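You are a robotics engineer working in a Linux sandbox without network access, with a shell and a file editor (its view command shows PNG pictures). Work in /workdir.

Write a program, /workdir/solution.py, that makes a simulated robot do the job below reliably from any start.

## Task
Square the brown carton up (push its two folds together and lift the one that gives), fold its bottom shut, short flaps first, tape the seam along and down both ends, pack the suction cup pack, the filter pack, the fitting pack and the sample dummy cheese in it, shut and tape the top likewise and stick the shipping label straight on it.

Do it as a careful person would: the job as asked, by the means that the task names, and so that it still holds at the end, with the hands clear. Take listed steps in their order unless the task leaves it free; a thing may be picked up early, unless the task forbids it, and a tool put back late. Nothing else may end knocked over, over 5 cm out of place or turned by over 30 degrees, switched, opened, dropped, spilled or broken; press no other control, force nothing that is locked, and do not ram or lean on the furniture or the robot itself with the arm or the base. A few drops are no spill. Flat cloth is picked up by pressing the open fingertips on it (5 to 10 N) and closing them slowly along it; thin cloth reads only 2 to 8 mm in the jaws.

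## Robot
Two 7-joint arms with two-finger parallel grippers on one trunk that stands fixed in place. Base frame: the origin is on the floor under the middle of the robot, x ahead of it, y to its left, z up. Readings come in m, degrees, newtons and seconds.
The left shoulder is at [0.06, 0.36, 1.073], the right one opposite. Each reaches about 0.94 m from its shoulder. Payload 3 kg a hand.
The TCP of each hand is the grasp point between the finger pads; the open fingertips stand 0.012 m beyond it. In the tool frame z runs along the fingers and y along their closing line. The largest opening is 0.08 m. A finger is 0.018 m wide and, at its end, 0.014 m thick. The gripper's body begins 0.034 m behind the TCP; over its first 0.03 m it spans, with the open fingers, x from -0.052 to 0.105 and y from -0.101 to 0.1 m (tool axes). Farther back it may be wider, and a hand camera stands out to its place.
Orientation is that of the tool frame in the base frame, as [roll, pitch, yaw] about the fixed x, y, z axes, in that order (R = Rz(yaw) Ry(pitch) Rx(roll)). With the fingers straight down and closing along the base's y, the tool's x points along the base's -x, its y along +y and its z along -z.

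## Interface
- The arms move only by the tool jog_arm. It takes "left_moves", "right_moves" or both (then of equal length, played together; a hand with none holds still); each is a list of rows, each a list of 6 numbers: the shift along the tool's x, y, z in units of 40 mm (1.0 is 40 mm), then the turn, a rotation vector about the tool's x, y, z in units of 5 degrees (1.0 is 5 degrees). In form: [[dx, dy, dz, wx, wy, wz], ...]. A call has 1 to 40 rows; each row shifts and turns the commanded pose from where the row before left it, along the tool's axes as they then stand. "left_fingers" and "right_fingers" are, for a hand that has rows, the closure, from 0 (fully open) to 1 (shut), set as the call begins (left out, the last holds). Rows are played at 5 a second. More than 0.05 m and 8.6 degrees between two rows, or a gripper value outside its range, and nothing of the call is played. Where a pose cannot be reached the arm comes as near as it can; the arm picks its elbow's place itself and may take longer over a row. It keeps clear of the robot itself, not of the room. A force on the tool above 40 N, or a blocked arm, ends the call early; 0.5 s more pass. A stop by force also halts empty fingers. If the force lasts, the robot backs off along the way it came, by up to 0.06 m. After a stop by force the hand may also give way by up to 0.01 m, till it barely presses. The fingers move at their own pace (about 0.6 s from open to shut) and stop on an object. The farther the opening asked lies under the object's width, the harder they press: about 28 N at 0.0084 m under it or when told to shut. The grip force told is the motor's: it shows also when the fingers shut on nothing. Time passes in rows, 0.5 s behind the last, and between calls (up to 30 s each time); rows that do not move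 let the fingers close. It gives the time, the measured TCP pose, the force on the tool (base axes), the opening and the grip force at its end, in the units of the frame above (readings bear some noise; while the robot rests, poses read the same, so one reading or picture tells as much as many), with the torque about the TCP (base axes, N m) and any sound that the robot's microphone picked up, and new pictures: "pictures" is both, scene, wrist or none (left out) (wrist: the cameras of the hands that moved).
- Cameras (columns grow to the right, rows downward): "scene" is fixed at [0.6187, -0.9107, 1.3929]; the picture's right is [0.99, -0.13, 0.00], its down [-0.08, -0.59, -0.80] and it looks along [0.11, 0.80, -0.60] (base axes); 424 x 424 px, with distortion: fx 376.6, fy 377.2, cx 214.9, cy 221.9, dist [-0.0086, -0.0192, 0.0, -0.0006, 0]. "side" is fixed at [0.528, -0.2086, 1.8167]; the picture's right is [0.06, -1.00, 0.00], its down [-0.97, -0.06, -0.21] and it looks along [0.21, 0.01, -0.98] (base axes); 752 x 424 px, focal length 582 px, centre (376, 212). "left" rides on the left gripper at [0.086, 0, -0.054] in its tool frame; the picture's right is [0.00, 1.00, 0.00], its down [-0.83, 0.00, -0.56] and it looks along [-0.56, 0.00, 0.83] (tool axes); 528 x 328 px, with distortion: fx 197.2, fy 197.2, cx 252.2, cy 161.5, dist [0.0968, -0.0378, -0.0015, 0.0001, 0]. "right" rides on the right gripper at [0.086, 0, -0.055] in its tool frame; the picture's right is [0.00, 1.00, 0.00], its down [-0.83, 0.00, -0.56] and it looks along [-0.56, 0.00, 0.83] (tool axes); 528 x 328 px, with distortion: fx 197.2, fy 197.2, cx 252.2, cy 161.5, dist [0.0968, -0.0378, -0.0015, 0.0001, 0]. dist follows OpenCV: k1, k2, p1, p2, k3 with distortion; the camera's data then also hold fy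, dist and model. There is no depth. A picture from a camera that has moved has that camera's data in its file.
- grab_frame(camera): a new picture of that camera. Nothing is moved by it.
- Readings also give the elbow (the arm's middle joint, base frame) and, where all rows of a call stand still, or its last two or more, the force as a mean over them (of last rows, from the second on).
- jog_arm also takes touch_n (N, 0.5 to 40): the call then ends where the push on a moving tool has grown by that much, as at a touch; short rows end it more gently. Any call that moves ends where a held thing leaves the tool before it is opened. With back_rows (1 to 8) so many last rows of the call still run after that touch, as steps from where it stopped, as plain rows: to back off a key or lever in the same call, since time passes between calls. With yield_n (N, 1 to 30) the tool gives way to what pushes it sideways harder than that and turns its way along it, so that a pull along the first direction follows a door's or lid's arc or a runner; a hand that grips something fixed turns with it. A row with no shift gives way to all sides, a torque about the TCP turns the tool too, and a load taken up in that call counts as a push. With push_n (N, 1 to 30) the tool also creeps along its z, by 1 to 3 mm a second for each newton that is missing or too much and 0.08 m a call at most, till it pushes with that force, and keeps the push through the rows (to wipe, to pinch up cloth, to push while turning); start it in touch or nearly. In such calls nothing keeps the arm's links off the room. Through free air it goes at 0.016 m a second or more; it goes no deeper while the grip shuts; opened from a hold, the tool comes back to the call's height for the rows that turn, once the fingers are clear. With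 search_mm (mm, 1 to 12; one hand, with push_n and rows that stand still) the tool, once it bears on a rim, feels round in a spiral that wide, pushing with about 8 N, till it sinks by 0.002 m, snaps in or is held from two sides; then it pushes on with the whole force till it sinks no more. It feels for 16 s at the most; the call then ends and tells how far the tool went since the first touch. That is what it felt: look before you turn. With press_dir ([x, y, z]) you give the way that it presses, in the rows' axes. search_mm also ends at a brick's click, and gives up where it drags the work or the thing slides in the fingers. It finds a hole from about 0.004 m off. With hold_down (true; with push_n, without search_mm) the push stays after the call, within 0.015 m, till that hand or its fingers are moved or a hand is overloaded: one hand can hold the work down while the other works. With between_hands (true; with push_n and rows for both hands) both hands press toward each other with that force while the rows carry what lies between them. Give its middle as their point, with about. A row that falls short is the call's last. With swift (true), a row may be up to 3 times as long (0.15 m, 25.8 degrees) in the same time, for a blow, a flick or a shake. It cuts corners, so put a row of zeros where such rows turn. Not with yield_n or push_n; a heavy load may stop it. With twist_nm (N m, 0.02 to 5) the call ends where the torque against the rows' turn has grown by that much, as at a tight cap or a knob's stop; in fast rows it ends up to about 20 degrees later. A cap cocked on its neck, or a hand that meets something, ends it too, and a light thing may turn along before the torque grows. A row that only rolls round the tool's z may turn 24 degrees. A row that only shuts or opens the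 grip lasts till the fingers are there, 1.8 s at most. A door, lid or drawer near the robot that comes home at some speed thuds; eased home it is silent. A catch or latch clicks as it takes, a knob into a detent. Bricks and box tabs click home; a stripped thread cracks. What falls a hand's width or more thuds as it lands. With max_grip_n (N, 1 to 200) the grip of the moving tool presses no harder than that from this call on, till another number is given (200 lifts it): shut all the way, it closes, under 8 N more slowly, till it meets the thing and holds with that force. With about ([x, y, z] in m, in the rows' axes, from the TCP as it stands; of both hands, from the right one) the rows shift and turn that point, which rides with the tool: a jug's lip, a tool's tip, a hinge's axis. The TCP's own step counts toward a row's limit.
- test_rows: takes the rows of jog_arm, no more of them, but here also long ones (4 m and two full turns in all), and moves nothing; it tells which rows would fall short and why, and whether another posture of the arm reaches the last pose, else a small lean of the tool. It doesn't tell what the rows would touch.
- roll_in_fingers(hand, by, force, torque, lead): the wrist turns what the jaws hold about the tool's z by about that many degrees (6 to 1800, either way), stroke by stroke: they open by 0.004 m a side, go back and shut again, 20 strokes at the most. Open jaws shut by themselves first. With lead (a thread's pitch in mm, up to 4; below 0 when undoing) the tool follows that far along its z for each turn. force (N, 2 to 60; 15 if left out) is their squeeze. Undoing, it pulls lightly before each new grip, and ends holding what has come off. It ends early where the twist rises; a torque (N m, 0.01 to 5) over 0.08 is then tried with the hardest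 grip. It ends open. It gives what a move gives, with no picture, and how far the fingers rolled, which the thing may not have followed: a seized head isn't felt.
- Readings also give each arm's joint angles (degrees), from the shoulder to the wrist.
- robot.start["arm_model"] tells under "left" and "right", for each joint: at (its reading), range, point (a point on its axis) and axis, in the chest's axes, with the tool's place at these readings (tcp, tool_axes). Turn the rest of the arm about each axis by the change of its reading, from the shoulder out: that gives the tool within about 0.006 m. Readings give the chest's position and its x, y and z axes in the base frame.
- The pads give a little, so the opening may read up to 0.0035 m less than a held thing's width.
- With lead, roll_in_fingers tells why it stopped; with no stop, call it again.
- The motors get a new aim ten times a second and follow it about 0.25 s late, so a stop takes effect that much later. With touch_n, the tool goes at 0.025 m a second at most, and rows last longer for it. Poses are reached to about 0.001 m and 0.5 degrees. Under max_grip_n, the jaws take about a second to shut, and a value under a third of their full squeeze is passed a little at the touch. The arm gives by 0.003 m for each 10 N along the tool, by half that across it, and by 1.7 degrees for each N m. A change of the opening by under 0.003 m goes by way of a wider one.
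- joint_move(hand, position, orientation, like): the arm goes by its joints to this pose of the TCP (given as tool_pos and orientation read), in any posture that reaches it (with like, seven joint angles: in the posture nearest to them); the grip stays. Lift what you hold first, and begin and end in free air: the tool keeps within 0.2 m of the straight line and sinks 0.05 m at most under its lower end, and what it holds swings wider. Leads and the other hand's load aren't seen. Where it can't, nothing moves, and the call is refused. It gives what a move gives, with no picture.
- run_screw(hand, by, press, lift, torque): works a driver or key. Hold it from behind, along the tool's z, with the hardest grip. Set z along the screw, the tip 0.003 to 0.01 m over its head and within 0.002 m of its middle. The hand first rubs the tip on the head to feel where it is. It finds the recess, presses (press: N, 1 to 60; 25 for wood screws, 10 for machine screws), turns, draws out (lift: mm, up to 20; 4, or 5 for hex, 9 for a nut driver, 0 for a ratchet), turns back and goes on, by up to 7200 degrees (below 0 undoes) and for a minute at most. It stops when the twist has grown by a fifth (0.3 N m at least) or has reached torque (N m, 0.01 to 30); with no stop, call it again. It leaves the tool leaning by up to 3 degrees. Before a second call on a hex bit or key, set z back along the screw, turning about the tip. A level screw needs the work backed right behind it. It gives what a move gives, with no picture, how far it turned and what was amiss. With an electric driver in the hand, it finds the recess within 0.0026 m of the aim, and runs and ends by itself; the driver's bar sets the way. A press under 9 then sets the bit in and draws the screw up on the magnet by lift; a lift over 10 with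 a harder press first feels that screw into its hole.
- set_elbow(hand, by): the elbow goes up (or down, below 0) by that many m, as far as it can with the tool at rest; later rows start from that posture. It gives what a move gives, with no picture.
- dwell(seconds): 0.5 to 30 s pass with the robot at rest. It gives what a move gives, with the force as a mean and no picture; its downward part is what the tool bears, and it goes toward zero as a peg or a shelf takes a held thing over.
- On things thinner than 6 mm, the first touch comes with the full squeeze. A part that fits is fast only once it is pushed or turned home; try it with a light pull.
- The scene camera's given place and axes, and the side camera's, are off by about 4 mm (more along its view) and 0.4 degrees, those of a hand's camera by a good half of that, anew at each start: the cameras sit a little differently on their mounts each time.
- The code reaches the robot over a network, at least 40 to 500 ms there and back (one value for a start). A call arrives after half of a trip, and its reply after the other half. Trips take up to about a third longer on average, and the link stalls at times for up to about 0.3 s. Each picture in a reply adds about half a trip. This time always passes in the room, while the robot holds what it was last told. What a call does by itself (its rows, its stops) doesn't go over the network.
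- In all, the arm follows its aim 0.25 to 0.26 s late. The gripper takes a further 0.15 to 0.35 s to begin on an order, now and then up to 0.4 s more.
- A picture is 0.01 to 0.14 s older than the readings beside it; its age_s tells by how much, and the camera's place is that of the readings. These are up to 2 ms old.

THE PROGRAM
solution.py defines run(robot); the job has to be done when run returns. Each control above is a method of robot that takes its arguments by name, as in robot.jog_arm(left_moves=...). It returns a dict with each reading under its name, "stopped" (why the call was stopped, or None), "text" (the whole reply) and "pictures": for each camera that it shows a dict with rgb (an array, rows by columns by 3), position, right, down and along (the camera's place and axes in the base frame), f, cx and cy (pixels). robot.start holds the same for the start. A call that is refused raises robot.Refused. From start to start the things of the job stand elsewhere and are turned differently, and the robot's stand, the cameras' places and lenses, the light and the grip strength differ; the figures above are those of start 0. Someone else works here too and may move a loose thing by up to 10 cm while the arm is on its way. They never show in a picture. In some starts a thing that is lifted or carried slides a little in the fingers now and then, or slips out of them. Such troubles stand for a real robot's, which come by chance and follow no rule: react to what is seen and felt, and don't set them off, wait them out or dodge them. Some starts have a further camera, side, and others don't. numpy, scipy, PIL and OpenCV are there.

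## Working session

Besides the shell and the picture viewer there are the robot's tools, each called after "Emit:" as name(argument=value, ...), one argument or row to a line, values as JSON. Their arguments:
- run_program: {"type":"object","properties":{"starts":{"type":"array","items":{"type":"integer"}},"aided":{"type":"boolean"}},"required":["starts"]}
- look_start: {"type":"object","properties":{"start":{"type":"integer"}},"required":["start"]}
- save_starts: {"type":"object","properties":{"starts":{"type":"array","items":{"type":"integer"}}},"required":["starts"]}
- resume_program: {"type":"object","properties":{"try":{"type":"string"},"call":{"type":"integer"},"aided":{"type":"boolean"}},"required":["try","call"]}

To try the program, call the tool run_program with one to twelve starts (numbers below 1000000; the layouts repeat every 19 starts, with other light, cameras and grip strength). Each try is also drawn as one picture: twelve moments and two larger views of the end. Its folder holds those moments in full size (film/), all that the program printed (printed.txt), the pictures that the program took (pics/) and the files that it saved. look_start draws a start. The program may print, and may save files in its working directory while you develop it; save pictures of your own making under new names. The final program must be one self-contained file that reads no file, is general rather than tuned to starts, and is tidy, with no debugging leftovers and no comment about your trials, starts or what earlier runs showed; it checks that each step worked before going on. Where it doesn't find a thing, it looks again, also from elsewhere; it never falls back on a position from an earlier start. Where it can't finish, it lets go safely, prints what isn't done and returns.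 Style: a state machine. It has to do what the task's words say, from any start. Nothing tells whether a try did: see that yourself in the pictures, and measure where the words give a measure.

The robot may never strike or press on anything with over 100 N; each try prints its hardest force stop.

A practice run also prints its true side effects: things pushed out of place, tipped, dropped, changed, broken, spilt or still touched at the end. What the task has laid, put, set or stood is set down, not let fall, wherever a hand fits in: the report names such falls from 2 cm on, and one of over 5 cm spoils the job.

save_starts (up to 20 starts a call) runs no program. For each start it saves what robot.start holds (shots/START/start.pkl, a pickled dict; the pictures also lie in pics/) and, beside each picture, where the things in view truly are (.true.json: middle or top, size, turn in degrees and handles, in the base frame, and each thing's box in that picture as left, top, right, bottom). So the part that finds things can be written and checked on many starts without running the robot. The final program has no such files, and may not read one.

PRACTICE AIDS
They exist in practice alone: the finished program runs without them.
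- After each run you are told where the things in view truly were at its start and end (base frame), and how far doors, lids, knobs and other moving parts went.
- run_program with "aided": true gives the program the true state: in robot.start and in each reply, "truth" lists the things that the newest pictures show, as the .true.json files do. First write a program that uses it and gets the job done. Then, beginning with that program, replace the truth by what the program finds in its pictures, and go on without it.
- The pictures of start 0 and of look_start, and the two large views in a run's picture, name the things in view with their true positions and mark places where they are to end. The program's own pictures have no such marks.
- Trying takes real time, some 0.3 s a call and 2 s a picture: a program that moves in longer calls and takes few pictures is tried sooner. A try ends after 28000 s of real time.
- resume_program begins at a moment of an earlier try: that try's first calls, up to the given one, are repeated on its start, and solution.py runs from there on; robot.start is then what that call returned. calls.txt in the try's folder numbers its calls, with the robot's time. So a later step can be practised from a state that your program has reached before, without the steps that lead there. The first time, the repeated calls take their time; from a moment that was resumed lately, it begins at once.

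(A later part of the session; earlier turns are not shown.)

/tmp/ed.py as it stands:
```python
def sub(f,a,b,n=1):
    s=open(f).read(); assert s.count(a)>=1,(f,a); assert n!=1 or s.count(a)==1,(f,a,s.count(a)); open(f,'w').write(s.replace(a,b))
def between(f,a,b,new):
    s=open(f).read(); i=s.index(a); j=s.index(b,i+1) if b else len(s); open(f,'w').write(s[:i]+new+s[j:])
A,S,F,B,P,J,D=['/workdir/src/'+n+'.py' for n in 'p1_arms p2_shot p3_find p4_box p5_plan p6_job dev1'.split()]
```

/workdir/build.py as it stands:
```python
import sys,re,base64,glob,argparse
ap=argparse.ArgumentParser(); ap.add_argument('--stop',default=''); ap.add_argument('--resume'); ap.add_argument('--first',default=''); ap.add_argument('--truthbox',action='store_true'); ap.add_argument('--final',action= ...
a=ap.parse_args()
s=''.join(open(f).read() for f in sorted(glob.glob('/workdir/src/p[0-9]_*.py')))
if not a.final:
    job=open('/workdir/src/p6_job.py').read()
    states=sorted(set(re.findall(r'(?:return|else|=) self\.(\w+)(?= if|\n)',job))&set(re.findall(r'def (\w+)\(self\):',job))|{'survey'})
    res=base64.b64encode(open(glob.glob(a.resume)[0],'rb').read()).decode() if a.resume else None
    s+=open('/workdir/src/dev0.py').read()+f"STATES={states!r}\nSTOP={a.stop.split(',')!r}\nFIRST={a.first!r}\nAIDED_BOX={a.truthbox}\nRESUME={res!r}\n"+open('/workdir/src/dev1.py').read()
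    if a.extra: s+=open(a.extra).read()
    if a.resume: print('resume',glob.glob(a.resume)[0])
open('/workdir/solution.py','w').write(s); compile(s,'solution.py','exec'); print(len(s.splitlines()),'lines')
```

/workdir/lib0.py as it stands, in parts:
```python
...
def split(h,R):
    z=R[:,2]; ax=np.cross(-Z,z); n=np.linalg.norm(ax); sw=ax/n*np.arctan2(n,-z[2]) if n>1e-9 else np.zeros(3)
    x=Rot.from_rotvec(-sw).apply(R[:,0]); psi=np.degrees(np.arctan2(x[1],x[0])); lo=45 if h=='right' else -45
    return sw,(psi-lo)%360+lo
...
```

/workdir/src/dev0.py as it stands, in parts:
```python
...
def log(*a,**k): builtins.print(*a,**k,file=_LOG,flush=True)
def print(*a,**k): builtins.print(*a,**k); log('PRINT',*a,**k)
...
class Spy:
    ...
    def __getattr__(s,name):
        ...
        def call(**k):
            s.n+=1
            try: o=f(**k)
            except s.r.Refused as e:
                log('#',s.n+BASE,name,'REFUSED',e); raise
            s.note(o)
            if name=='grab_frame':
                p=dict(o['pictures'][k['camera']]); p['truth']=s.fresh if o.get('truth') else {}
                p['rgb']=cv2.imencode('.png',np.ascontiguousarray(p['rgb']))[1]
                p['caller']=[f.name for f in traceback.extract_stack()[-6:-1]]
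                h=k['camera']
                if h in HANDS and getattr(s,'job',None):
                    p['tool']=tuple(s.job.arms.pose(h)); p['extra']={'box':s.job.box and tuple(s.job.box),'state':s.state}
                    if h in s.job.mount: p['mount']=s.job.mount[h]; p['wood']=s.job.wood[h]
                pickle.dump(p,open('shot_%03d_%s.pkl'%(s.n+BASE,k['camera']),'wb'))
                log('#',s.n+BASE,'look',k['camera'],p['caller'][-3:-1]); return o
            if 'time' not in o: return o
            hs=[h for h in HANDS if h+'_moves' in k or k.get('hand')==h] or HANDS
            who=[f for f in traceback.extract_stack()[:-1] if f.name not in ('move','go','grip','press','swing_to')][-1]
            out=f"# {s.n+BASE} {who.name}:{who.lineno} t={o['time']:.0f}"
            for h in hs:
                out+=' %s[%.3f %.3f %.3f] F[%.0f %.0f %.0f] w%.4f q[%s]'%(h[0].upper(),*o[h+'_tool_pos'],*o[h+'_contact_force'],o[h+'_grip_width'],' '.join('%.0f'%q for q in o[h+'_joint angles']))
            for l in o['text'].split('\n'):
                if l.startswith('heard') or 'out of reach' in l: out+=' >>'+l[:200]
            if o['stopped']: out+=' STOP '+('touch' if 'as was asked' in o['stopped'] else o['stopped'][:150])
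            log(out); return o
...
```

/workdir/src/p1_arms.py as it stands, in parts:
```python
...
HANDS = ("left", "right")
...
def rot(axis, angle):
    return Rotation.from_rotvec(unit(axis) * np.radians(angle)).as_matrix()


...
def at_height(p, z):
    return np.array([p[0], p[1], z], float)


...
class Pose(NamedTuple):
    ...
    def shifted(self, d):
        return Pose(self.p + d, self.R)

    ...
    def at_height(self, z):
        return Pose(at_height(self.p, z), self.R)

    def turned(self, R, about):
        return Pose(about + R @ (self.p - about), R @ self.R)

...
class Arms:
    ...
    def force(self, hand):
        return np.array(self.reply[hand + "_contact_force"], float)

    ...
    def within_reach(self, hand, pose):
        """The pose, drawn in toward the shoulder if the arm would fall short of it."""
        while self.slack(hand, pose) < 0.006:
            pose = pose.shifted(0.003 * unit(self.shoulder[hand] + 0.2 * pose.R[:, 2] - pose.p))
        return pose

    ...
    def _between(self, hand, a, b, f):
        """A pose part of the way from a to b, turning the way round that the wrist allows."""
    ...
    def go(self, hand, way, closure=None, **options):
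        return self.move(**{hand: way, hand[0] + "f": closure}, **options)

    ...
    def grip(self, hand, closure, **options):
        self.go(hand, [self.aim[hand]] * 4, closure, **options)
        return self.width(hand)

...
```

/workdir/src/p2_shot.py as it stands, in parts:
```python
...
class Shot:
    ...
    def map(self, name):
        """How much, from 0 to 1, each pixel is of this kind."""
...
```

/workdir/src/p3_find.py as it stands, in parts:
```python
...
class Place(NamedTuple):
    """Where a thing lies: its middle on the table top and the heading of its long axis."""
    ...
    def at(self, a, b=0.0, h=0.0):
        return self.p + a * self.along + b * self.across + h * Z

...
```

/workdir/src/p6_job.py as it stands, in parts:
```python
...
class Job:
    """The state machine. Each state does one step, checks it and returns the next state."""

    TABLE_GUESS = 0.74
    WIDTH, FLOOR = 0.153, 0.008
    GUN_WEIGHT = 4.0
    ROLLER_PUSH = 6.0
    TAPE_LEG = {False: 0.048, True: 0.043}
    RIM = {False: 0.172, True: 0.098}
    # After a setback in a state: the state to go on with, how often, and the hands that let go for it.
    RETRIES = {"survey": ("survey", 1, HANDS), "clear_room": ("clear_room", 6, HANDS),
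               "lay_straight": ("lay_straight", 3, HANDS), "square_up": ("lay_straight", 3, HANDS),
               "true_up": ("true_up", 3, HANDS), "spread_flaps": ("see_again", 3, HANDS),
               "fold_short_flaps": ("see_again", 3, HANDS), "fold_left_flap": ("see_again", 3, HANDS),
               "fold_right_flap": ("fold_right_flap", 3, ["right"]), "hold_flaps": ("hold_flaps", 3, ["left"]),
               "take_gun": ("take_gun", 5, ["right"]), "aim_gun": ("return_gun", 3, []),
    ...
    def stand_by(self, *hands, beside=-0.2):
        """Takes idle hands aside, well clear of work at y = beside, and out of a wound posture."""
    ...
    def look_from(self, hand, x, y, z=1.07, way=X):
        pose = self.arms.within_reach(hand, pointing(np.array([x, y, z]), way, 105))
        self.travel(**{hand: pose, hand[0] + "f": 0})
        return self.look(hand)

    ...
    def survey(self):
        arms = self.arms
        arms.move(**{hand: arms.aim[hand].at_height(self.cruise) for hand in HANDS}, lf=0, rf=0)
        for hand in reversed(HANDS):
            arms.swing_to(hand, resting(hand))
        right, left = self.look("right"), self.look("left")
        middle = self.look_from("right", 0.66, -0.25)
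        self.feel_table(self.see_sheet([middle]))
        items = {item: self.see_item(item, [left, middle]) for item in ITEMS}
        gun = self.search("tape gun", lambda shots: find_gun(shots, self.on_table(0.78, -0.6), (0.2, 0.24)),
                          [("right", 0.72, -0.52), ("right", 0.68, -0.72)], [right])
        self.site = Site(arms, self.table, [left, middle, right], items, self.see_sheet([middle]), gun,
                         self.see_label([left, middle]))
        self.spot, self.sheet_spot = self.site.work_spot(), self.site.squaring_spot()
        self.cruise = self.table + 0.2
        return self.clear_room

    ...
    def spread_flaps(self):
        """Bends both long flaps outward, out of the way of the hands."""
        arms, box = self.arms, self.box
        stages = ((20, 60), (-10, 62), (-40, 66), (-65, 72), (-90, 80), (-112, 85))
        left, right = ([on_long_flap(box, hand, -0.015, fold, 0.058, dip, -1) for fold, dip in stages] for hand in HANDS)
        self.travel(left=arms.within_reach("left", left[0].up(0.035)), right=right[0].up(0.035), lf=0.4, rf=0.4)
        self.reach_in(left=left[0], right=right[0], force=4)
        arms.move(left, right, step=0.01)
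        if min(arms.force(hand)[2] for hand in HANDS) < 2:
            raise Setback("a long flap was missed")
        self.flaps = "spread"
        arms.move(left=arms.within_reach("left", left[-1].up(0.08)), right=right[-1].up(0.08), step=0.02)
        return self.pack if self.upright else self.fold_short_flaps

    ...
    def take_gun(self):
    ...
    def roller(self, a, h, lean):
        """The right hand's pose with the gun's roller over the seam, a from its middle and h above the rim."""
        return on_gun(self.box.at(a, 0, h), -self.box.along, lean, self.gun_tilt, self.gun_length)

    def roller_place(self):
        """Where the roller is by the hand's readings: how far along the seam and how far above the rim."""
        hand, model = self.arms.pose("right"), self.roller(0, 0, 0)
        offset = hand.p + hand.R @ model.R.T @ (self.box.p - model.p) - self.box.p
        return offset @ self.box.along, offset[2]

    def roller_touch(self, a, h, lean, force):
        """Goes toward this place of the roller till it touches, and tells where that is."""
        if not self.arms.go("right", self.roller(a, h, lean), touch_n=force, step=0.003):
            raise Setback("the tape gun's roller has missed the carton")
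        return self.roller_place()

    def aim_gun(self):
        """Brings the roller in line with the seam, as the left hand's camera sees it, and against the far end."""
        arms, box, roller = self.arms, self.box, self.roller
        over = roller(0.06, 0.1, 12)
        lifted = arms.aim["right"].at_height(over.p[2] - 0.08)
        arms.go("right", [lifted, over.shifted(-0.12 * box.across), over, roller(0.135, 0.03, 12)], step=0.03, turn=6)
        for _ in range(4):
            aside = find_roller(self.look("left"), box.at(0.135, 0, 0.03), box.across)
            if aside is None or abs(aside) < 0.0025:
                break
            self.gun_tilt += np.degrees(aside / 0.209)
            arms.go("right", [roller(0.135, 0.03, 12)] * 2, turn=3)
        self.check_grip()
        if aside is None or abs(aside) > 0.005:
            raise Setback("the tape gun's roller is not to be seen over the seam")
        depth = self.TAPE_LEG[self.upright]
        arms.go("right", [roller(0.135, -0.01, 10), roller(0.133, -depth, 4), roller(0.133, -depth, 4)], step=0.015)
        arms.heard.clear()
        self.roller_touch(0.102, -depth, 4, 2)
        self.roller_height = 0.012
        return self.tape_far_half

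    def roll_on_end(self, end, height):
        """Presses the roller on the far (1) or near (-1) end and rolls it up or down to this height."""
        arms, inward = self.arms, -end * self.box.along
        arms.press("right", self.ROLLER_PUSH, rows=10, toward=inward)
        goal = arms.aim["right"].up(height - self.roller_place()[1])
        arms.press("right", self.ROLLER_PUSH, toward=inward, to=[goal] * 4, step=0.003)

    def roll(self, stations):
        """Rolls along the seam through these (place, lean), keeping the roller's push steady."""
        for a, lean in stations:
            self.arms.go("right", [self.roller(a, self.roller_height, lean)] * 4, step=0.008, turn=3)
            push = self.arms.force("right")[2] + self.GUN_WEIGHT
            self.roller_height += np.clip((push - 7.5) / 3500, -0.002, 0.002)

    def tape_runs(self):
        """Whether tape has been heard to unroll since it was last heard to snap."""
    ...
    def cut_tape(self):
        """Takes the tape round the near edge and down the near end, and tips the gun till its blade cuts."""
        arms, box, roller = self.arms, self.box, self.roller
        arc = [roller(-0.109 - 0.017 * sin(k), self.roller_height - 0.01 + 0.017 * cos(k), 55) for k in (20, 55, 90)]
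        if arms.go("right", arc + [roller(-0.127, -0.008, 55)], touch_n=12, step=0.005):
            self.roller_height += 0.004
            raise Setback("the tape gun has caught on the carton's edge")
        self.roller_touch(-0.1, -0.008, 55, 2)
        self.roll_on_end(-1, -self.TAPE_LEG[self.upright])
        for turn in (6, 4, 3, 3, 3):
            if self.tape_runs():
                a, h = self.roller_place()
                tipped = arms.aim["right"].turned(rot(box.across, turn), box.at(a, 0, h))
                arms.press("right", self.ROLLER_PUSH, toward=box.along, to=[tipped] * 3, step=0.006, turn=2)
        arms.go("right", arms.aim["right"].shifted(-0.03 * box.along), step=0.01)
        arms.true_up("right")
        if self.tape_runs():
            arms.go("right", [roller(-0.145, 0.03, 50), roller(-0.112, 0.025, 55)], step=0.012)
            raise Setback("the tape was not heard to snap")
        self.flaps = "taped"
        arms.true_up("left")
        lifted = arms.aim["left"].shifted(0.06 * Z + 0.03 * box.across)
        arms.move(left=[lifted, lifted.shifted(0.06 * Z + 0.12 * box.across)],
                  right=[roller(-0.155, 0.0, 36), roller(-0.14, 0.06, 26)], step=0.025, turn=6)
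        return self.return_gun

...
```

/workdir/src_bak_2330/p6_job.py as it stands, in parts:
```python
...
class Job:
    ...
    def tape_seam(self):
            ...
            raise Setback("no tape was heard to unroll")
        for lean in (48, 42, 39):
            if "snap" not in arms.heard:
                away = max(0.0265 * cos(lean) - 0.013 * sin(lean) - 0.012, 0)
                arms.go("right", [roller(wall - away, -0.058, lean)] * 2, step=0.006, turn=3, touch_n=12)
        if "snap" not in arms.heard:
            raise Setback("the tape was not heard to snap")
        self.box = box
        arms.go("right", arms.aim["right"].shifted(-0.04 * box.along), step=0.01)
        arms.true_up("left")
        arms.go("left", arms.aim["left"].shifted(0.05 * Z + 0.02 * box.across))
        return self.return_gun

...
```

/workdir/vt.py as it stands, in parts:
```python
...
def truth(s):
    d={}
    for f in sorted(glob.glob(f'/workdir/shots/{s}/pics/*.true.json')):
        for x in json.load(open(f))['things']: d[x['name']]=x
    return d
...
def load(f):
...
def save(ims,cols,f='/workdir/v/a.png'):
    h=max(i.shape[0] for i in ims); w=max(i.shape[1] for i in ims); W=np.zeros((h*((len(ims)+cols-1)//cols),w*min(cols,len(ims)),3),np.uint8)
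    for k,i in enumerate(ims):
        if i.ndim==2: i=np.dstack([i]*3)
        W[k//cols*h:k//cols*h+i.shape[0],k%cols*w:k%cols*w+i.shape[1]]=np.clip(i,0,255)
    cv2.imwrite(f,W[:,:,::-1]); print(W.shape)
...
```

```bash
cd /workdir && cp -r src src_bak_0330 && cat > /tmp/x.py <<'E'
exec(open('/tmp/ed.py').read())
between(J,'''    def roll_on_end(self, end, height):''','''    def roll(self, stations):''','''    def roll_on_end(self, end, height):
        """Presses the roller on the far (1) or near (-1) end and rolls it up or down to this height."""
        arms, inward, start = self.arms, -end * self.box.along, self.arms.aim["right"]
        a, h = self.roller_place()
        # The gun turns a little in the jaws, so the hand presses in the way that leaves the roller where it is.
        way = np.cross(self.box.across, self.box.at(a, 0, h) - start.p)
        way, depth = way / (way @ inward), 0.0
        for rolled in (0, 0, 0, 0, 0, 0, 0.25, 0.5, 0.75, 1):
            missing = self.ROLLER_PUSH + arms.force("right") @ inward
            depth = min(depth + np.clip(0.0015 * missing, -0.002, 0.004), self.MOST_GIVE)
            if rolled or missing > 0.7:
                arms.go("right", [start.shifted(depth * way + rolled * (height - h) * Z)] * 4, step=0.004)
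        return self.box.at(a, 0, height)

''')
sub(J,"    ROLLER_PUSH = 6.0\n","    ROLLER_PUSH, MOST_GIVE = 6.0, 0.022\n")
sub(J,'''        self.roller_touch(0.102, -depth, 4, 2)
''','''        self.box = Place(box.at(self.roller_touch(0.102, -depth, 4, 2)[0] - 0.1205), box.yaw)
''')
sub(J,'''        arms, box = self.arms, self.box
        self.roll_on_end(1, -0.007)
        self.box = Place(box.at(self.roller_place()[0] - 0.1185), box.yaw)
''','''        arms = self.arms
        self.roll_on_end(1, -0.007)
''')
sub(J,'''        self.roll_on_end(-1, -self.TAPE_LEG[self.upright])
''','''        pivot = self.roll_on_end(-1, -self.TAPE_LEG[self.upright])
''')
sub(J,'''                a, h = self.roller_place()
                tipped = arms.aim["right"].turned(rot(box.across, turn), box.at(a, 0, h))
''','''                tipped = arms.aim["right"].turned(rot(box.across, turn), pivot)
''')
sub(J,'''        arms.go("right", arms.aim["right"].shifted(-0.03 * box.along), step=0.01)
''','''        arms.go("right", arms.aim["right"].shifted(-0.04 * box.along), step=0.01)
''')
sub('/workdir/src/dev0.py',"F[%.0f %.0f %.0f] w%.4f q[%s]'%(h[0].upper(),*o[h+'_tool_pos'],*o[h+'_contact_force'],o[h+'_grip_width'],","F[%.1f %.1f %.1f] w%.4f g%.0f q[%s]'%(h[0].upper(),*o[h+'_tool_pos'],*o[h+'_contact_force'],o[h+'_grip_width'],o[h+'_grasp_force'],")
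E
python3 - < /tmp/x.py
cat > /tmp/gd.py <<'E'

# ---- gun drop pictures (practice only)
import os
def _drop(self):
    k=int(os.getcwd().split('start')[-1]); rng=np.random.default_rng(k)
    arms,box=self.arms,self.box
    self.stand_by('left'); self.flaps='shut'; self.take_gun()
    over=self.roller(0.06,0.1,12); lifted=arms.aim['right'].at_height(over.p[2]-0.08); side=over.shifted(-0.12*box.across)
    f=rng.uniform(0.0,0.85); mid=arms._between('right',lifted,side,f)
    log('DROP f %.2f'%f)
    arms.go('right',[arms.within_reach('right',lifted),mid],step=0.03,turn=6)
    arms.grip('right',0.62); arms.grip('right',0); self.load=None
    for v in [(0.66,-0.6),(0.72,-0.45),(0.68,-0.72),(0.6,-0.45,1.05)]:
        self.look_from('right',*v); log('   gun',self.robot.fresh.get('blue tape gun'))
    self.robot.grab_frame(camera='scene'); log('   gun',self.robot.fresh.get('blue tape gun'))
    return None
_drop.__name__='turn_over'; Job.turn_over=_drop
Job.RETRIES['check_tape']=('turn_over',2,HANDS); Job.RETRIES['turn_over']=(None,0,HANDS)
E
python3 build.py --extra /tmp/gd.py && python3 - < /tmp/lint.py
```

```text
2147 lines
noattr Item find_tumbled
unused glimpsed shot
unused glimpsed points
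noattr Cheese upright
noattr Cheese pattern
noattr Pack upright
noattr Pack upright
never used __getattr__
```

```bash
cd /workdir && grep -n -B12 -A3 "is not to be felt" runs/053_start87/log.txt | sed 's/ q\[[^]]*\]//g' | cut -c1-200 | head -70
```

```text
53-# 34 shift_item:1388 t=68 L[0.737 0.124 0.879] F[-0 0 0] w0.0036
54-# 35 shift_item:1389 t=70 L[0.737 0.123 0.879] F[1 -1 0] w0.0799
55-# 36 look left ['clear_room', 'shift_item']
56-    find suction cup pack at 0.730 0.139 yaw 78 score 0.85 err -1.0 -1.0 mm 0.3 deg
57-STATE clear_room call 36 t=70 02:44:58
58-# 37 travel:1185 t=76 L[0.664 0.338 1.082] F[0 -0 0] w0.0799
59-# 38 travel:1185 t=77 L[0.663 0.360 1.081] F[0 -0 -1] w0.0799
60-# 39 travel:1185 t=81 R[0.872 -0.019 0.879] F[0 0 2] w0.0801
61-# 40 look right ['shift_item', 'hover']
62-    find fitting pack at 0.865 -0.017 yaw 12 score 0.80 err 0.0 -1.0 mm -0.3 deg
63-# 41 travel_down:1349 t=83 R[0.875 -0.022 0.795] F[-0 -1 -0] w0.0047
64-# 42 shift_item:1382 t=85 R[0.875 -0.021 0.780] F[-0 0 0] w0.0047
65:PRINT clear_room: the fitting pack is not to be felt
66-# 43 open_and_rise:1168 t=87 R[0.875 -0.021 0.779] F[-0 -0 -1] w0.0244
67-# 44 open_and_rise:1170 t=88 R[0.857 -0.032 0.829] F[-0 -1 -0] w0.0244
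68-# 45 travel:1185 t=92 R[0.666 -0.599 1.084] F[-0 0 -0] w0.0244
--
395-    tumbled filter pack (array([0.7001, 0.0752, 0.74  ]), 128, 0.0, (0.042, 0.04, 0.062)) | true [0.705, 0.073, 0.761] 129.0 90
396-STATE pack_top call 266 t=693 02:57:39
397-# 267 travel:1185 t=700 L[0.697 0.074 0.906] F[-1 -0 1] w0.0799
398-# 268 look left ['shift_item', 'hover']
399-    find filter pack NONE
400-    tumbled filter pack None | true [0.705, 0.073, 0.761] 129.0 90
401-# 269 travel:1185 t=705 L[0.665 0.160 1.081] F[-0 -1 1] w0.0799
402-# 270 look left ['search', 'look_from']
403-    find filter pack NONE
404-    tumbled filter pack (array([0.7002, 0.075 , 0.74  ]), 129, 0.0, (0.042, 0.04, 0.062)) | true [0.705, 0.073, 0.761] 129.0 90
405-# 271 travel_down:1349 t=711 L[0.702 0.075 0.826] F[0 0 0] w0.0037
406-# 272 shift_item:1382 t=712 L[0.700 0.076 0.805] F[-0 1 -0] w0.0037
407:PRINT pack: the filter pack is not to be felt
408-# 273 open_and_rise:1168 t=714 R[0.660 -0.602 1.078] F[-0 -1 0] w0.0799
409-# 274 open_and_rise:1168 t=716 L[0.700 0.076 0.805] F[-0 -1 1] w0.0237
410-# 275 open_and_rise:1170 t=717 L[0.699 0.075 0.861] F[0 -0 -0] w0.0237
--
421-STATE pack_top call 278 t=727 02:58:21
422-# 279 travel:1185 t=737 R[0.662 -0.600 1.079] F[0 -1 -0] w0.0799
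423-# 280 travel:1185 t=742 L[0.700 0.073 0.904] F[-1 0 1] w0.0792
424-# 281 look left ['shift_item', 'hover']
425-    find filter pack NONE
426-    tumbled filter pack None | true [0.705, 0.073, 0.761] 129.0 90
427-# 282 travel:1185 t=748 L[0.662 0.160 1.081] F[0 0 0] w0.0792
428-# 283 look left ['search', 'look_from']
429-    find filter pack NONE
430-    tumbled filter pack (array([0.7003, 0.0752, 0.74  ]), 127, 0.0, (0.042, 0.04, 0.062)) | true [0.705, 0.073, 0.761] 129.0 90
431-# 284 travel_down:1349 t=754 L[0.699 0.075 0.827] F[-1 0 0] w0.0029
432-# 285 shift_item:1382 t=756 L[0.701 0.077 0.806] F[-0 -0 -0] w0.0029
433:PRINT pack: the filter pack is not to be felt
434-# 286 open_and_rise:1168 t=757 R[0.662 -0.600 1.079] F[-0 1 0] w0.0799
435-# 287 open_and_rise:1168 t=759 L[0.701 0.077 0.806] F[0 0 0] w0.0231
436-# 288 open_and_rise:1170 t=760 L[0.701 0.076 0.859] F[0 1 -1] w0.0231
--
447-STATE pack_top call 291 t=771 02:59:00
448-# 292 travel:1185 t=780 R[0.662 -0.600 1.080] F[-0 -1 0] w0.0799
449-# 293 travel:1185 t=785 L[0.699 0.075 0.904] F[-1 -0 0] w0.0801
450-# 294 look left ['shift_item', 'hover']
451-    find filter pack NONE
452-    tumbled filter pack None | true [0.705, 0.073, 0.761] 129.0 90
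453-# 295 travel:1185 t=790 L[0.664 0.161 1.080] F[0 -0 0] w0.0801
454-# 296 look left ['search', 'look_from']
455-    find filter pack NONE
456-    tumbled filter pack (array([0.7002, 0.0756, 0.74  ]), 129, 0.0, (0.042, 0.04, 0.062)) | true [0.705, 0.073, 0.761] 129.0 90
457-# 297 travel_down:1349 t=796 L[0.700 0.074 0.827] F[-0 0 1] w0.0042
458-# 298 shift_item:1382 t=798 L[0.701 0.076 0.805] F[0 -0 0] w0.0042
459:PRINT pack: the filter pack is not to be felt
460-# 299 open_and_rise:1168 t=799 R[0.662 -0.600 1.080] F[-1 0 -0] w0.0799
461-# 300 open_and_rise:1168 t=801 L[0.701 0.076 0.805] F[1 0 0] w0.0245
462-# 301 open_and_rise:1170 t=802 L[0.701 0.077 0.859] F[-0 0 0] w0.0245
--
473-STATE pack_top call 304 t=813 02:59:40
474-# 305 travel:1185 t=822 R[0.665 -0.601 1.080] F[0 -0 -0] w0.0799
```

```bash
cd /workdir && grep -n "INJECT\|tumbled filter" runs/053_start87/log.txt | cut -c1-200 | head -8; ls runs/053_start87/shot_2[5-7]*; rm -f v/a.png; cat > /tmp/x.py <<'E'
exec(open('/workdir/vt.py').read())
ims=[]
for f in sorted(glob.glob('runs/053_start87/shot_2[67]*'))[:4]:
    S=load(f); print(f,S.truth.get('filter pack')); ims.append(S.rgb[::-1,::-1]); ims.append(255*S.map('blue')[::-1,::-1])
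save(ims[2:],2)
E
python3 - < /tmp/x.py
```

```text
290:INJECT suction cup pack mode 0 left
362:INJECT filter pack mode 1 right
378:    tumbled filter pack None | true [0.705, 0.073, 0.761] 129.0 90
380:    tumbled filter pack None | true [0.705, 0.073, 0.761] 129.0 90
385:    tumbled filter pack (array([0.7056, 0.0722, 0.74  ]), 130, 0.0, (0.062, 0.04, 0.042)) | true [0.705, 0.073, 0.761] 129.0 90
390:    tumbled filter pack None | true [0.705, 0.073, 0.761] 129.0 90
395:    tumbled filter pack (array([0.7001, 0.0752, 0.74  ]), 128, 0.0, (0.042, 0.04, 0.062)) | true [0.705, 0.073, 0.761] 129.0 90
400:    tumbled filter pack None | true [0.705, 0.073, 0.761] 129.0 90
runs/053_start87/shot_259_right.pkl
runs/053_start87/shot_261_right.pkl
runs/053_start87/shot_263_right.pkl
runs/053_start87/shot_266_left.pkl
runs/053_start87/shot_268_left.pkl
runs/053_start87/shot_270_left.pkl
runs/053_start87/shot_278_right.pkl
runs/053_start87/shot_261_right.pkl {'name': 'filter pack', 'centre': [0.705, 0.073, 0.761], 'size': [0.062, 0.042, 0.04], 'yaw': 129.0, 'tilt': 90, 'foot_top_z': [0.74, 0.782]}
runs/053_start87/shot_263_right.pkl {'name': 'filter pack', 'centre': [0.705, 0.073, 0.761], 'size': [0.062, 0.042, 0.04], 'yaw': 129.0, 'tilt': 90, 'foot_top_z': [0.74, 0.782]}
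runs/053_start87/shot_266_left.pkl {'name': 'filter pack', 'centre': [0.705, 0.073, 0.761], 'size': [0.062, 0.042, 0.04], 'yaw': 129.0, 'tilt': 90, 'foot_top_z': [0.74, 0.782]}
runs/053_start87/shot_268_left.pkl {'name': 'filter pack', 'centre': [0.705, 0.073, 0.761], 'size': [0.062, 0.042, 0.04], 'yaw': 129.0, 'tilt': 90, 'foot_top_z': [0.74, 0.782]}
(984, 1056, 3)
```

View /workdir/v/a.png

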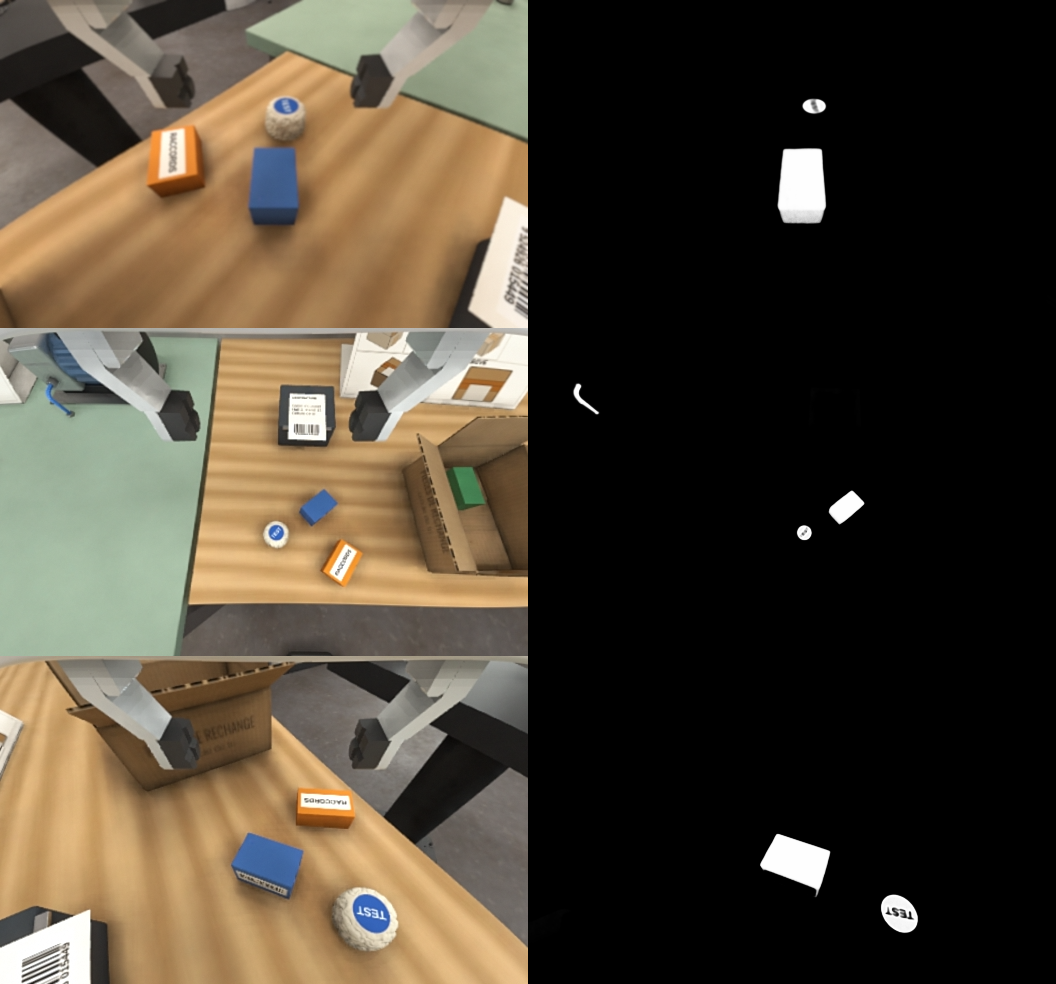

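Emit:
run_program(
  starts=[61,74,77,79,85,87,71,73,82,88,89,90],
  aided=true,
)

```text
start 61: the program ran to its end; ended at 420 s after 177 calls; force stops 0; side effects: none; picture: runs/054_start61/film.png
truly, at the start (base frame, m): brown carton middle [0.765, -0.155, 0.742], turned -90.0 degrees; suction cup pack middle [0.804, 0.127, 0.758], turned -67.0 degrees; brown carton inside top [0.723, -0.155, 0.818], turned -90.0 degrees; filter pack middle [0.618, 0.145, 0.76], turned 139.0 degrees; fitting pack middle [0.732, 0.249, 0.754], turned -126.0 degrees; sample dummy cheese middle [0.737, 0.01, 0.758], turned -75.0 degrees; shipping label middle [0.92, 0.115, 0.815], turned -90.0 degrees; brown carton back bottom flap middle [0.679, -0.305, 0.751], turned to 0.0 degrees (shut 90.0, open 0.0); brown carton front bottom flap middle [0.679, -0.155, 0.742], turned to 0.0 degrees (shut 90.0, open 0.0); brown carton back wall middle [0.765, -0.305, 0.751], turned to 178.0 degrees (shut 90.0, open 0.0); brown carton left bottom flap middle [0.683, -0.125, 0.748], turned to 0.0 degrees (shut 90.0, open 0.0); brown carton left wall middle [0.765, -0.125, 0.748], turned to 2.0 degrees (shut 90.0, open 0.0); brown carton back top flap middle [0.851, -0.305, 0.751], turned to 0.0 degrees (shut 90.0, open 0.0); brown carton front top flap middle [0.851, -0.155, 0.742], turned to 0.0 degrees (shut 90.0, open 0.0); brown carton left top flap middle [0.847, -0.125, 0.748], turned to 0.0 degrees (shut 90.0, open 0.0)
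truly, at the end (base frame, m): brown carton middle [0.69, -0.29, 0.864], turned 1.0 degrees; suction cup pack middle [0.754, 0.128, 0.758], turned -68.0 degrees; brown carton inside top [0.689, -0.213, 0.906], turned 1.0 degrees; filter pack middle [0.618, 0.145, 0.76], turned 139.0 degrees; fitting pack middle [0.732, 0.249, 0.754], turned -126.0 degrees; sample dummy cheese middle [0.737, 0.01, 0.758], turned -75.0 degrees; shipping label middle [0.92, 0.115, 0.815], turned -90.0 degrees; brown carton front bottom flap middle [0.689, -0.252, 0.912], turned to 90.2 degrees (shut 90.0, open 0.0); brown carton left bottom flap middle [0.623, -0.215, 0.908], turned to 89.9 degrees (shut 90.0, open 0.0); brown carton left wall middle [0.585, -0.214, 0.864], turned to 87.9 degrees (shut 90.0, open 0.0); blue tape gun middle [0.619, -0.53, 0.769], turned 8.0 degrees; brown carton right bottom flap middle [0.76, -0.211, 0.908], turned to 89.9 degrees (shut 90.0, open 0.0); brown carton back bottom flap middle [0.694, -0.175, 0.912], turned to 90.2 degrees (shut 90.0, open 0.0); brown carton front top flap middle [0.69, -0.29, 0.778], turned to 0.9 degrees (shut 90.0, open 0.0); brown carton right wall middle [0.798, -0.212, 0.864], turned to 87.9 degrees (shut 90.0, open 0.0); brown carton left top flap middle [0.585, -0.214, 0.782], turned to 0.0 degrees (shut 90.0, open 0.0)
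truly, parts that move: brown carton back bottom flap turns from 90 (shut) to 0 (open) degrees: 0 at the start, -109.6 to 90.3 on the way, 90.2 at the end; brown carton front bottom flap turns from 90 (shut) to 0 (open) degrees: 0 at the start, -108.2 to 90.3 on the way, 90.2 at the end; brown carton back wall turns from 90 (shut) to 0 (open) degrees: 178 at the start, 46.9 to 178 on the way, 92.1 at the end; brown carton left bottom flap turns from 90 (shut) to 0 (open) degrees: 0 at the start, -5.2 to 107.3 on the way, 89.9 at the end; brown carton left wall turns from 90 (shut) to 0 (open) degrees: 2 at the start, 2 to 133.1 on the way, 87.9 at the end; brown carton back top flap turns from 90 (shut) to 0 (open) degrees: 0 at the start, -0.5 to 2.7 on the way, 1.5 at the end; brown carton front top flap turns from 90 (shut) to 0 (open) degrees: 0 at the start, -1.5 to 9.6 on the way, 0.9 at the end; brown carton left top flap turns from 90 (shut) to 0 (open) degrees: 0 at the start, 0 to 0 on the way, 0 at the end
Not done: pack the suction cup pack; pack the filter pack; pack the fitting pack; pack the sample dummy cheese; shut and tape its top; stick the label on; put the tape gun back

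start 74: the program ran to its end; ended at 422 s after 167 calls; force stops 0; side effects: none; picture: runs/054_start74/film.png
truly, at the start (base frame, m): brown carton middle [0.681, -0.142, 0.742], turned -52.0 degrees; suction cup pack middle [0.679, 0.108, 0.758], turned -149.0 degrees; brown carton inside top [0.648, -0.168, 0.818], turned -52.0 degrees; filter pack middle [0.581, 0.072, 0.76], turned -57.0 degrees; fitting pack middle [0.727, 0.279, 0.754], turned 126.0 degrees; sample dummy cheese middle [0.794, 0.072, 0.758], turned -120.0 degrees; shipping label middle [0.921, 0.101, 0.815], turned -82.0 degrees; brown carton left bottom flap middle [0.598, -0.169, 0.748], turned to 0.0 degrees (shut 90.0, open 0.0); brown carton front bottom flap middle [0.613, -0.195, 0.742], turned to 0.0 degrees (shut 90.0, open 0.0); brown carton left wall middle [0.663, -0.119, 0.748], turned to 2.0 degrees (shut 90.0, open 0.0); brown carton back bottom flap middle [0.705, -0.314, 0.751], turned to 0.0 degrees (shut 90.0, open 0.0); brown carton right bottom flap middle [0.726, -0.335, 0.744], turned to -0.0 degrees (shut 90.0, open 0.0); brown carton back wall middle [0.773, -0.261, 0.751], turned to 178.0 degrees (shut 90.0, open 0.0); brown carton left top flap middle [0.728, -0.068, 0.748], turned to 0.0 degrees (shut 90.0, open 0.0); brown carton front top flap middle [0.75, -0.09, 0.742], turned to 0.0 degrees (shut 90.0, open 0.0); brown carton back top flap middle [0.841, -0.208, 0.751], turned to 0.0 degrees (shut 90.0, open 0.0)
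truly, at the end (base frame, m): brown carton middle [0.695, -0.282, 0.864], turned 2.0 degrees; suction cup pack middle [0.679, 0.108, 0.758], turned -149.0 degrees; brown carton inside top [0.692, -0.205, 0.906], turned 2.0 degrees; filter pack middle [0.581, 0.072, 0.76], turned -57.0 degrees; fitting pack middle [0.727, 0.279, 0.754], turned 126.0 degrees; sample dummy cheese middle [0.794, 0.072, 0.758], turned -120.0 degrees; shipping label middle [0.921, 0.101, 0.815], turned -82.0 degrees; brown carton front bottom flap middle [0.693, -0.244, 0.912], turned to 90.2 degrees (shut 90.0, open 0.0); brown carton left bottom flap middle [0.626, -0.209, 0.908], turned to 89.9 degrees (shut 90.0, open 0.0); brown carton left wall middle [0.588, -0.209, 0.864], turned to 87.8 degrees (shut 90.0, open 0.0); brown carton back bottom flap middle [0.696, -0.166, 0.912], turned to 90.2 degrees (shut 90.0, open 0.0); brown carton front top flap middle [0.695, -0.281, 0.778], turned to 0.9 degrees (shut 90.0, open 0.0); brown carton left top flap middle [0.588, -0.209, 0.782], turned to 0.0 degrees (shut 90.0, open 0.0); brown carton back wall middle [0.694, -0.128, 0.864], turned to 92.2 degrees (shut 90.0, open 0.0); label feeder middle [0.947, 0.104, 0.777], turned -82.0 degrees; brown carton back top flap middle [0.694, -0.129, 0.778], turned to 1.8 degrees (shut 90.0, open 0.0)
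truly, parts that move: brown carton left bottom flap turns from 90 (shut) to 0 (open) degrees: 0 at the start, -5.6 to 106.6 on the way, 89.9 at the end; brown carton front bottom flap turns from 90 (shut) to 0 (open) degrees: 0 at the start, -112.2 to 90.3 on the way, 90.2 at the end; brown carton left wall turns from 90 (shut) to 0 (open) degrees: 2 at the start, 2 to 134.3 on the way, 87.8 at the end; brown carton back bottom flap turns from 90 (shut) to 0 (open) degrees: 0 at the start, -107.2 to 90.3 on the way, 90.2 at the end; brown carton right bottom flap turns from 90 (shut) to 0 (open) degrees: -0 at the start, -1.4 to 111.1 on the way, 89.9 at the end; brown carton back wall turns from 90 (shut) to 0 (open) degrees: 178 at the start, 45.7 to 178 on the way, 92.2 at the end; brown carton left top flap turns from 90 (shut) to 0 (open) degrees: 0 at the start, 0 to 0 on the way, 0 at the end; brown carton front top flap turns from 90 (shut) to 0 (open) degrees: 0 at the start, 0 to 3.5 on the way, 0.9 at the end
Not done: pack the suction cup pack; pack the filter pack; pack the fitting pack; pack the sample dummy cheese; shut and tape its top; stick the label on; put the tape gun back

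start 77: the program ran to its end; ended at 485 s after 198 calls; force stops 0; side effects: none; picture: runs/054_start77/film.png
truly, at the start (base frame, m): brown carton middle [0.696, -0.245, 0.742], turned -85.0 degrees; suction cup pack middle [0.585, -0.003, 0.758], turned -155.0 degrees; brown carton inside top [0.655, -0.249, 0.818], turned -85.0 degrees; filter pack middle [0.667, 0.215, 0.76], turned -136.0 degrees; fitting pack middle [0.721, 0.115, 0.754], turned -179.0 degrees; sample dummy cheese middle [0.691, -0.071, 0.758], turned -44.0 degrees; shipping label middle [0.898, 0.049, 0.815], turned -59.0 degrees; brown carton back bottom flap middle [0.625, -0.402, 0.751], turned to 0.0 degrees (shut 90.0, open 0.0); brown carton front bottom flap middle [0.61, -0.253, 0.742], turned to 0.0 degrees (shut 90.0, open 0.0); brown carton left bottom flap middle [0.612, -0.223, 0.748], turned to 0.0 degrees (shut 90.0, open 0.0); brown carton back wall middle [0.711, -0.394, 0.751], turned to 178.0 degrees (shut 90.0, open 0.0); brown carton left wall middle [0.694, -0.215, 0.748], turned to 2.0 degrees (shut 90.0, open 0.0); brown carton back top flap middle [0.797, -0.386, 0.751], turned to 0.0 degrees (shut 90.0, open 0.0); brown carton left top flap middle [0.776, -0.207, 0.748], turned to 0.0 degrees (shut 90.0, open 0.0); brown carton front top flap middle [0.782, -0.236, 0.742], turned to 0.0 degrees (shut 90.0, open 0.0)
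truly, at the end (base frame, m): brown carton middle [0.692, -0.291, 0.864], turned 0.0 degrees; suction cup pack middle [0.599, 0.07, 0.758], turned -114.0 degrees; brown carton inside top [0.692, -0.214, 0.906], turned 0.0 degrees; filter pack middle [0.667, 0.215, 0.76], turned -136.0 degrees; fitting pack middle [0.721, 0.115, 0.754], turned -179.0 degrees; sample dummy cheese middle [0.695, 0.036, 0.758], turned -51.0 degrees; shipping label middle [0.898, 0.049, 0.815], turned -59.0 degrees; brown carton front bottom flap middle [0.692, -0.252, 0.912], turned to 90.2 degrees (shut 90.0, open 0.0); brown carton left bottom flap middle [0.625, -0.214, 0.908], turned to 89.9 degrees (shut 90.0, open 0.0); brown carton left wall middle [0.587, -0.213, 0.864], turned to 88.6 degrees (shut 90.0, open 0.0); brown carton right bottom flap middle [0.763, -0.213, 0.908], turned to 89.9 degrees (shut 90.0, open 0.0); brown carton back bottom flap middle [0.696, -0.175, 0.912], turned to 90.2 degrees (shut 90.0, open 0.0); brown carton front top flap middle [0.692, -0.29, 0.778], turned to 0.8 degrees (shut 90.0, open 0.0); brown carton right wall middle [0.801, -0.214, 0.864], turned to 88.6 degrees (shut 90.0, open 0.0); brown carton left top flap middle [0.587, -0.213, 0.782], turned to 0.0 degrees (shut 90.0, open 0.0); brown carton back wall middle [0.696, -0.137, 0.864], turned to 91.4 degrees (shut 90.0, open 0.0)
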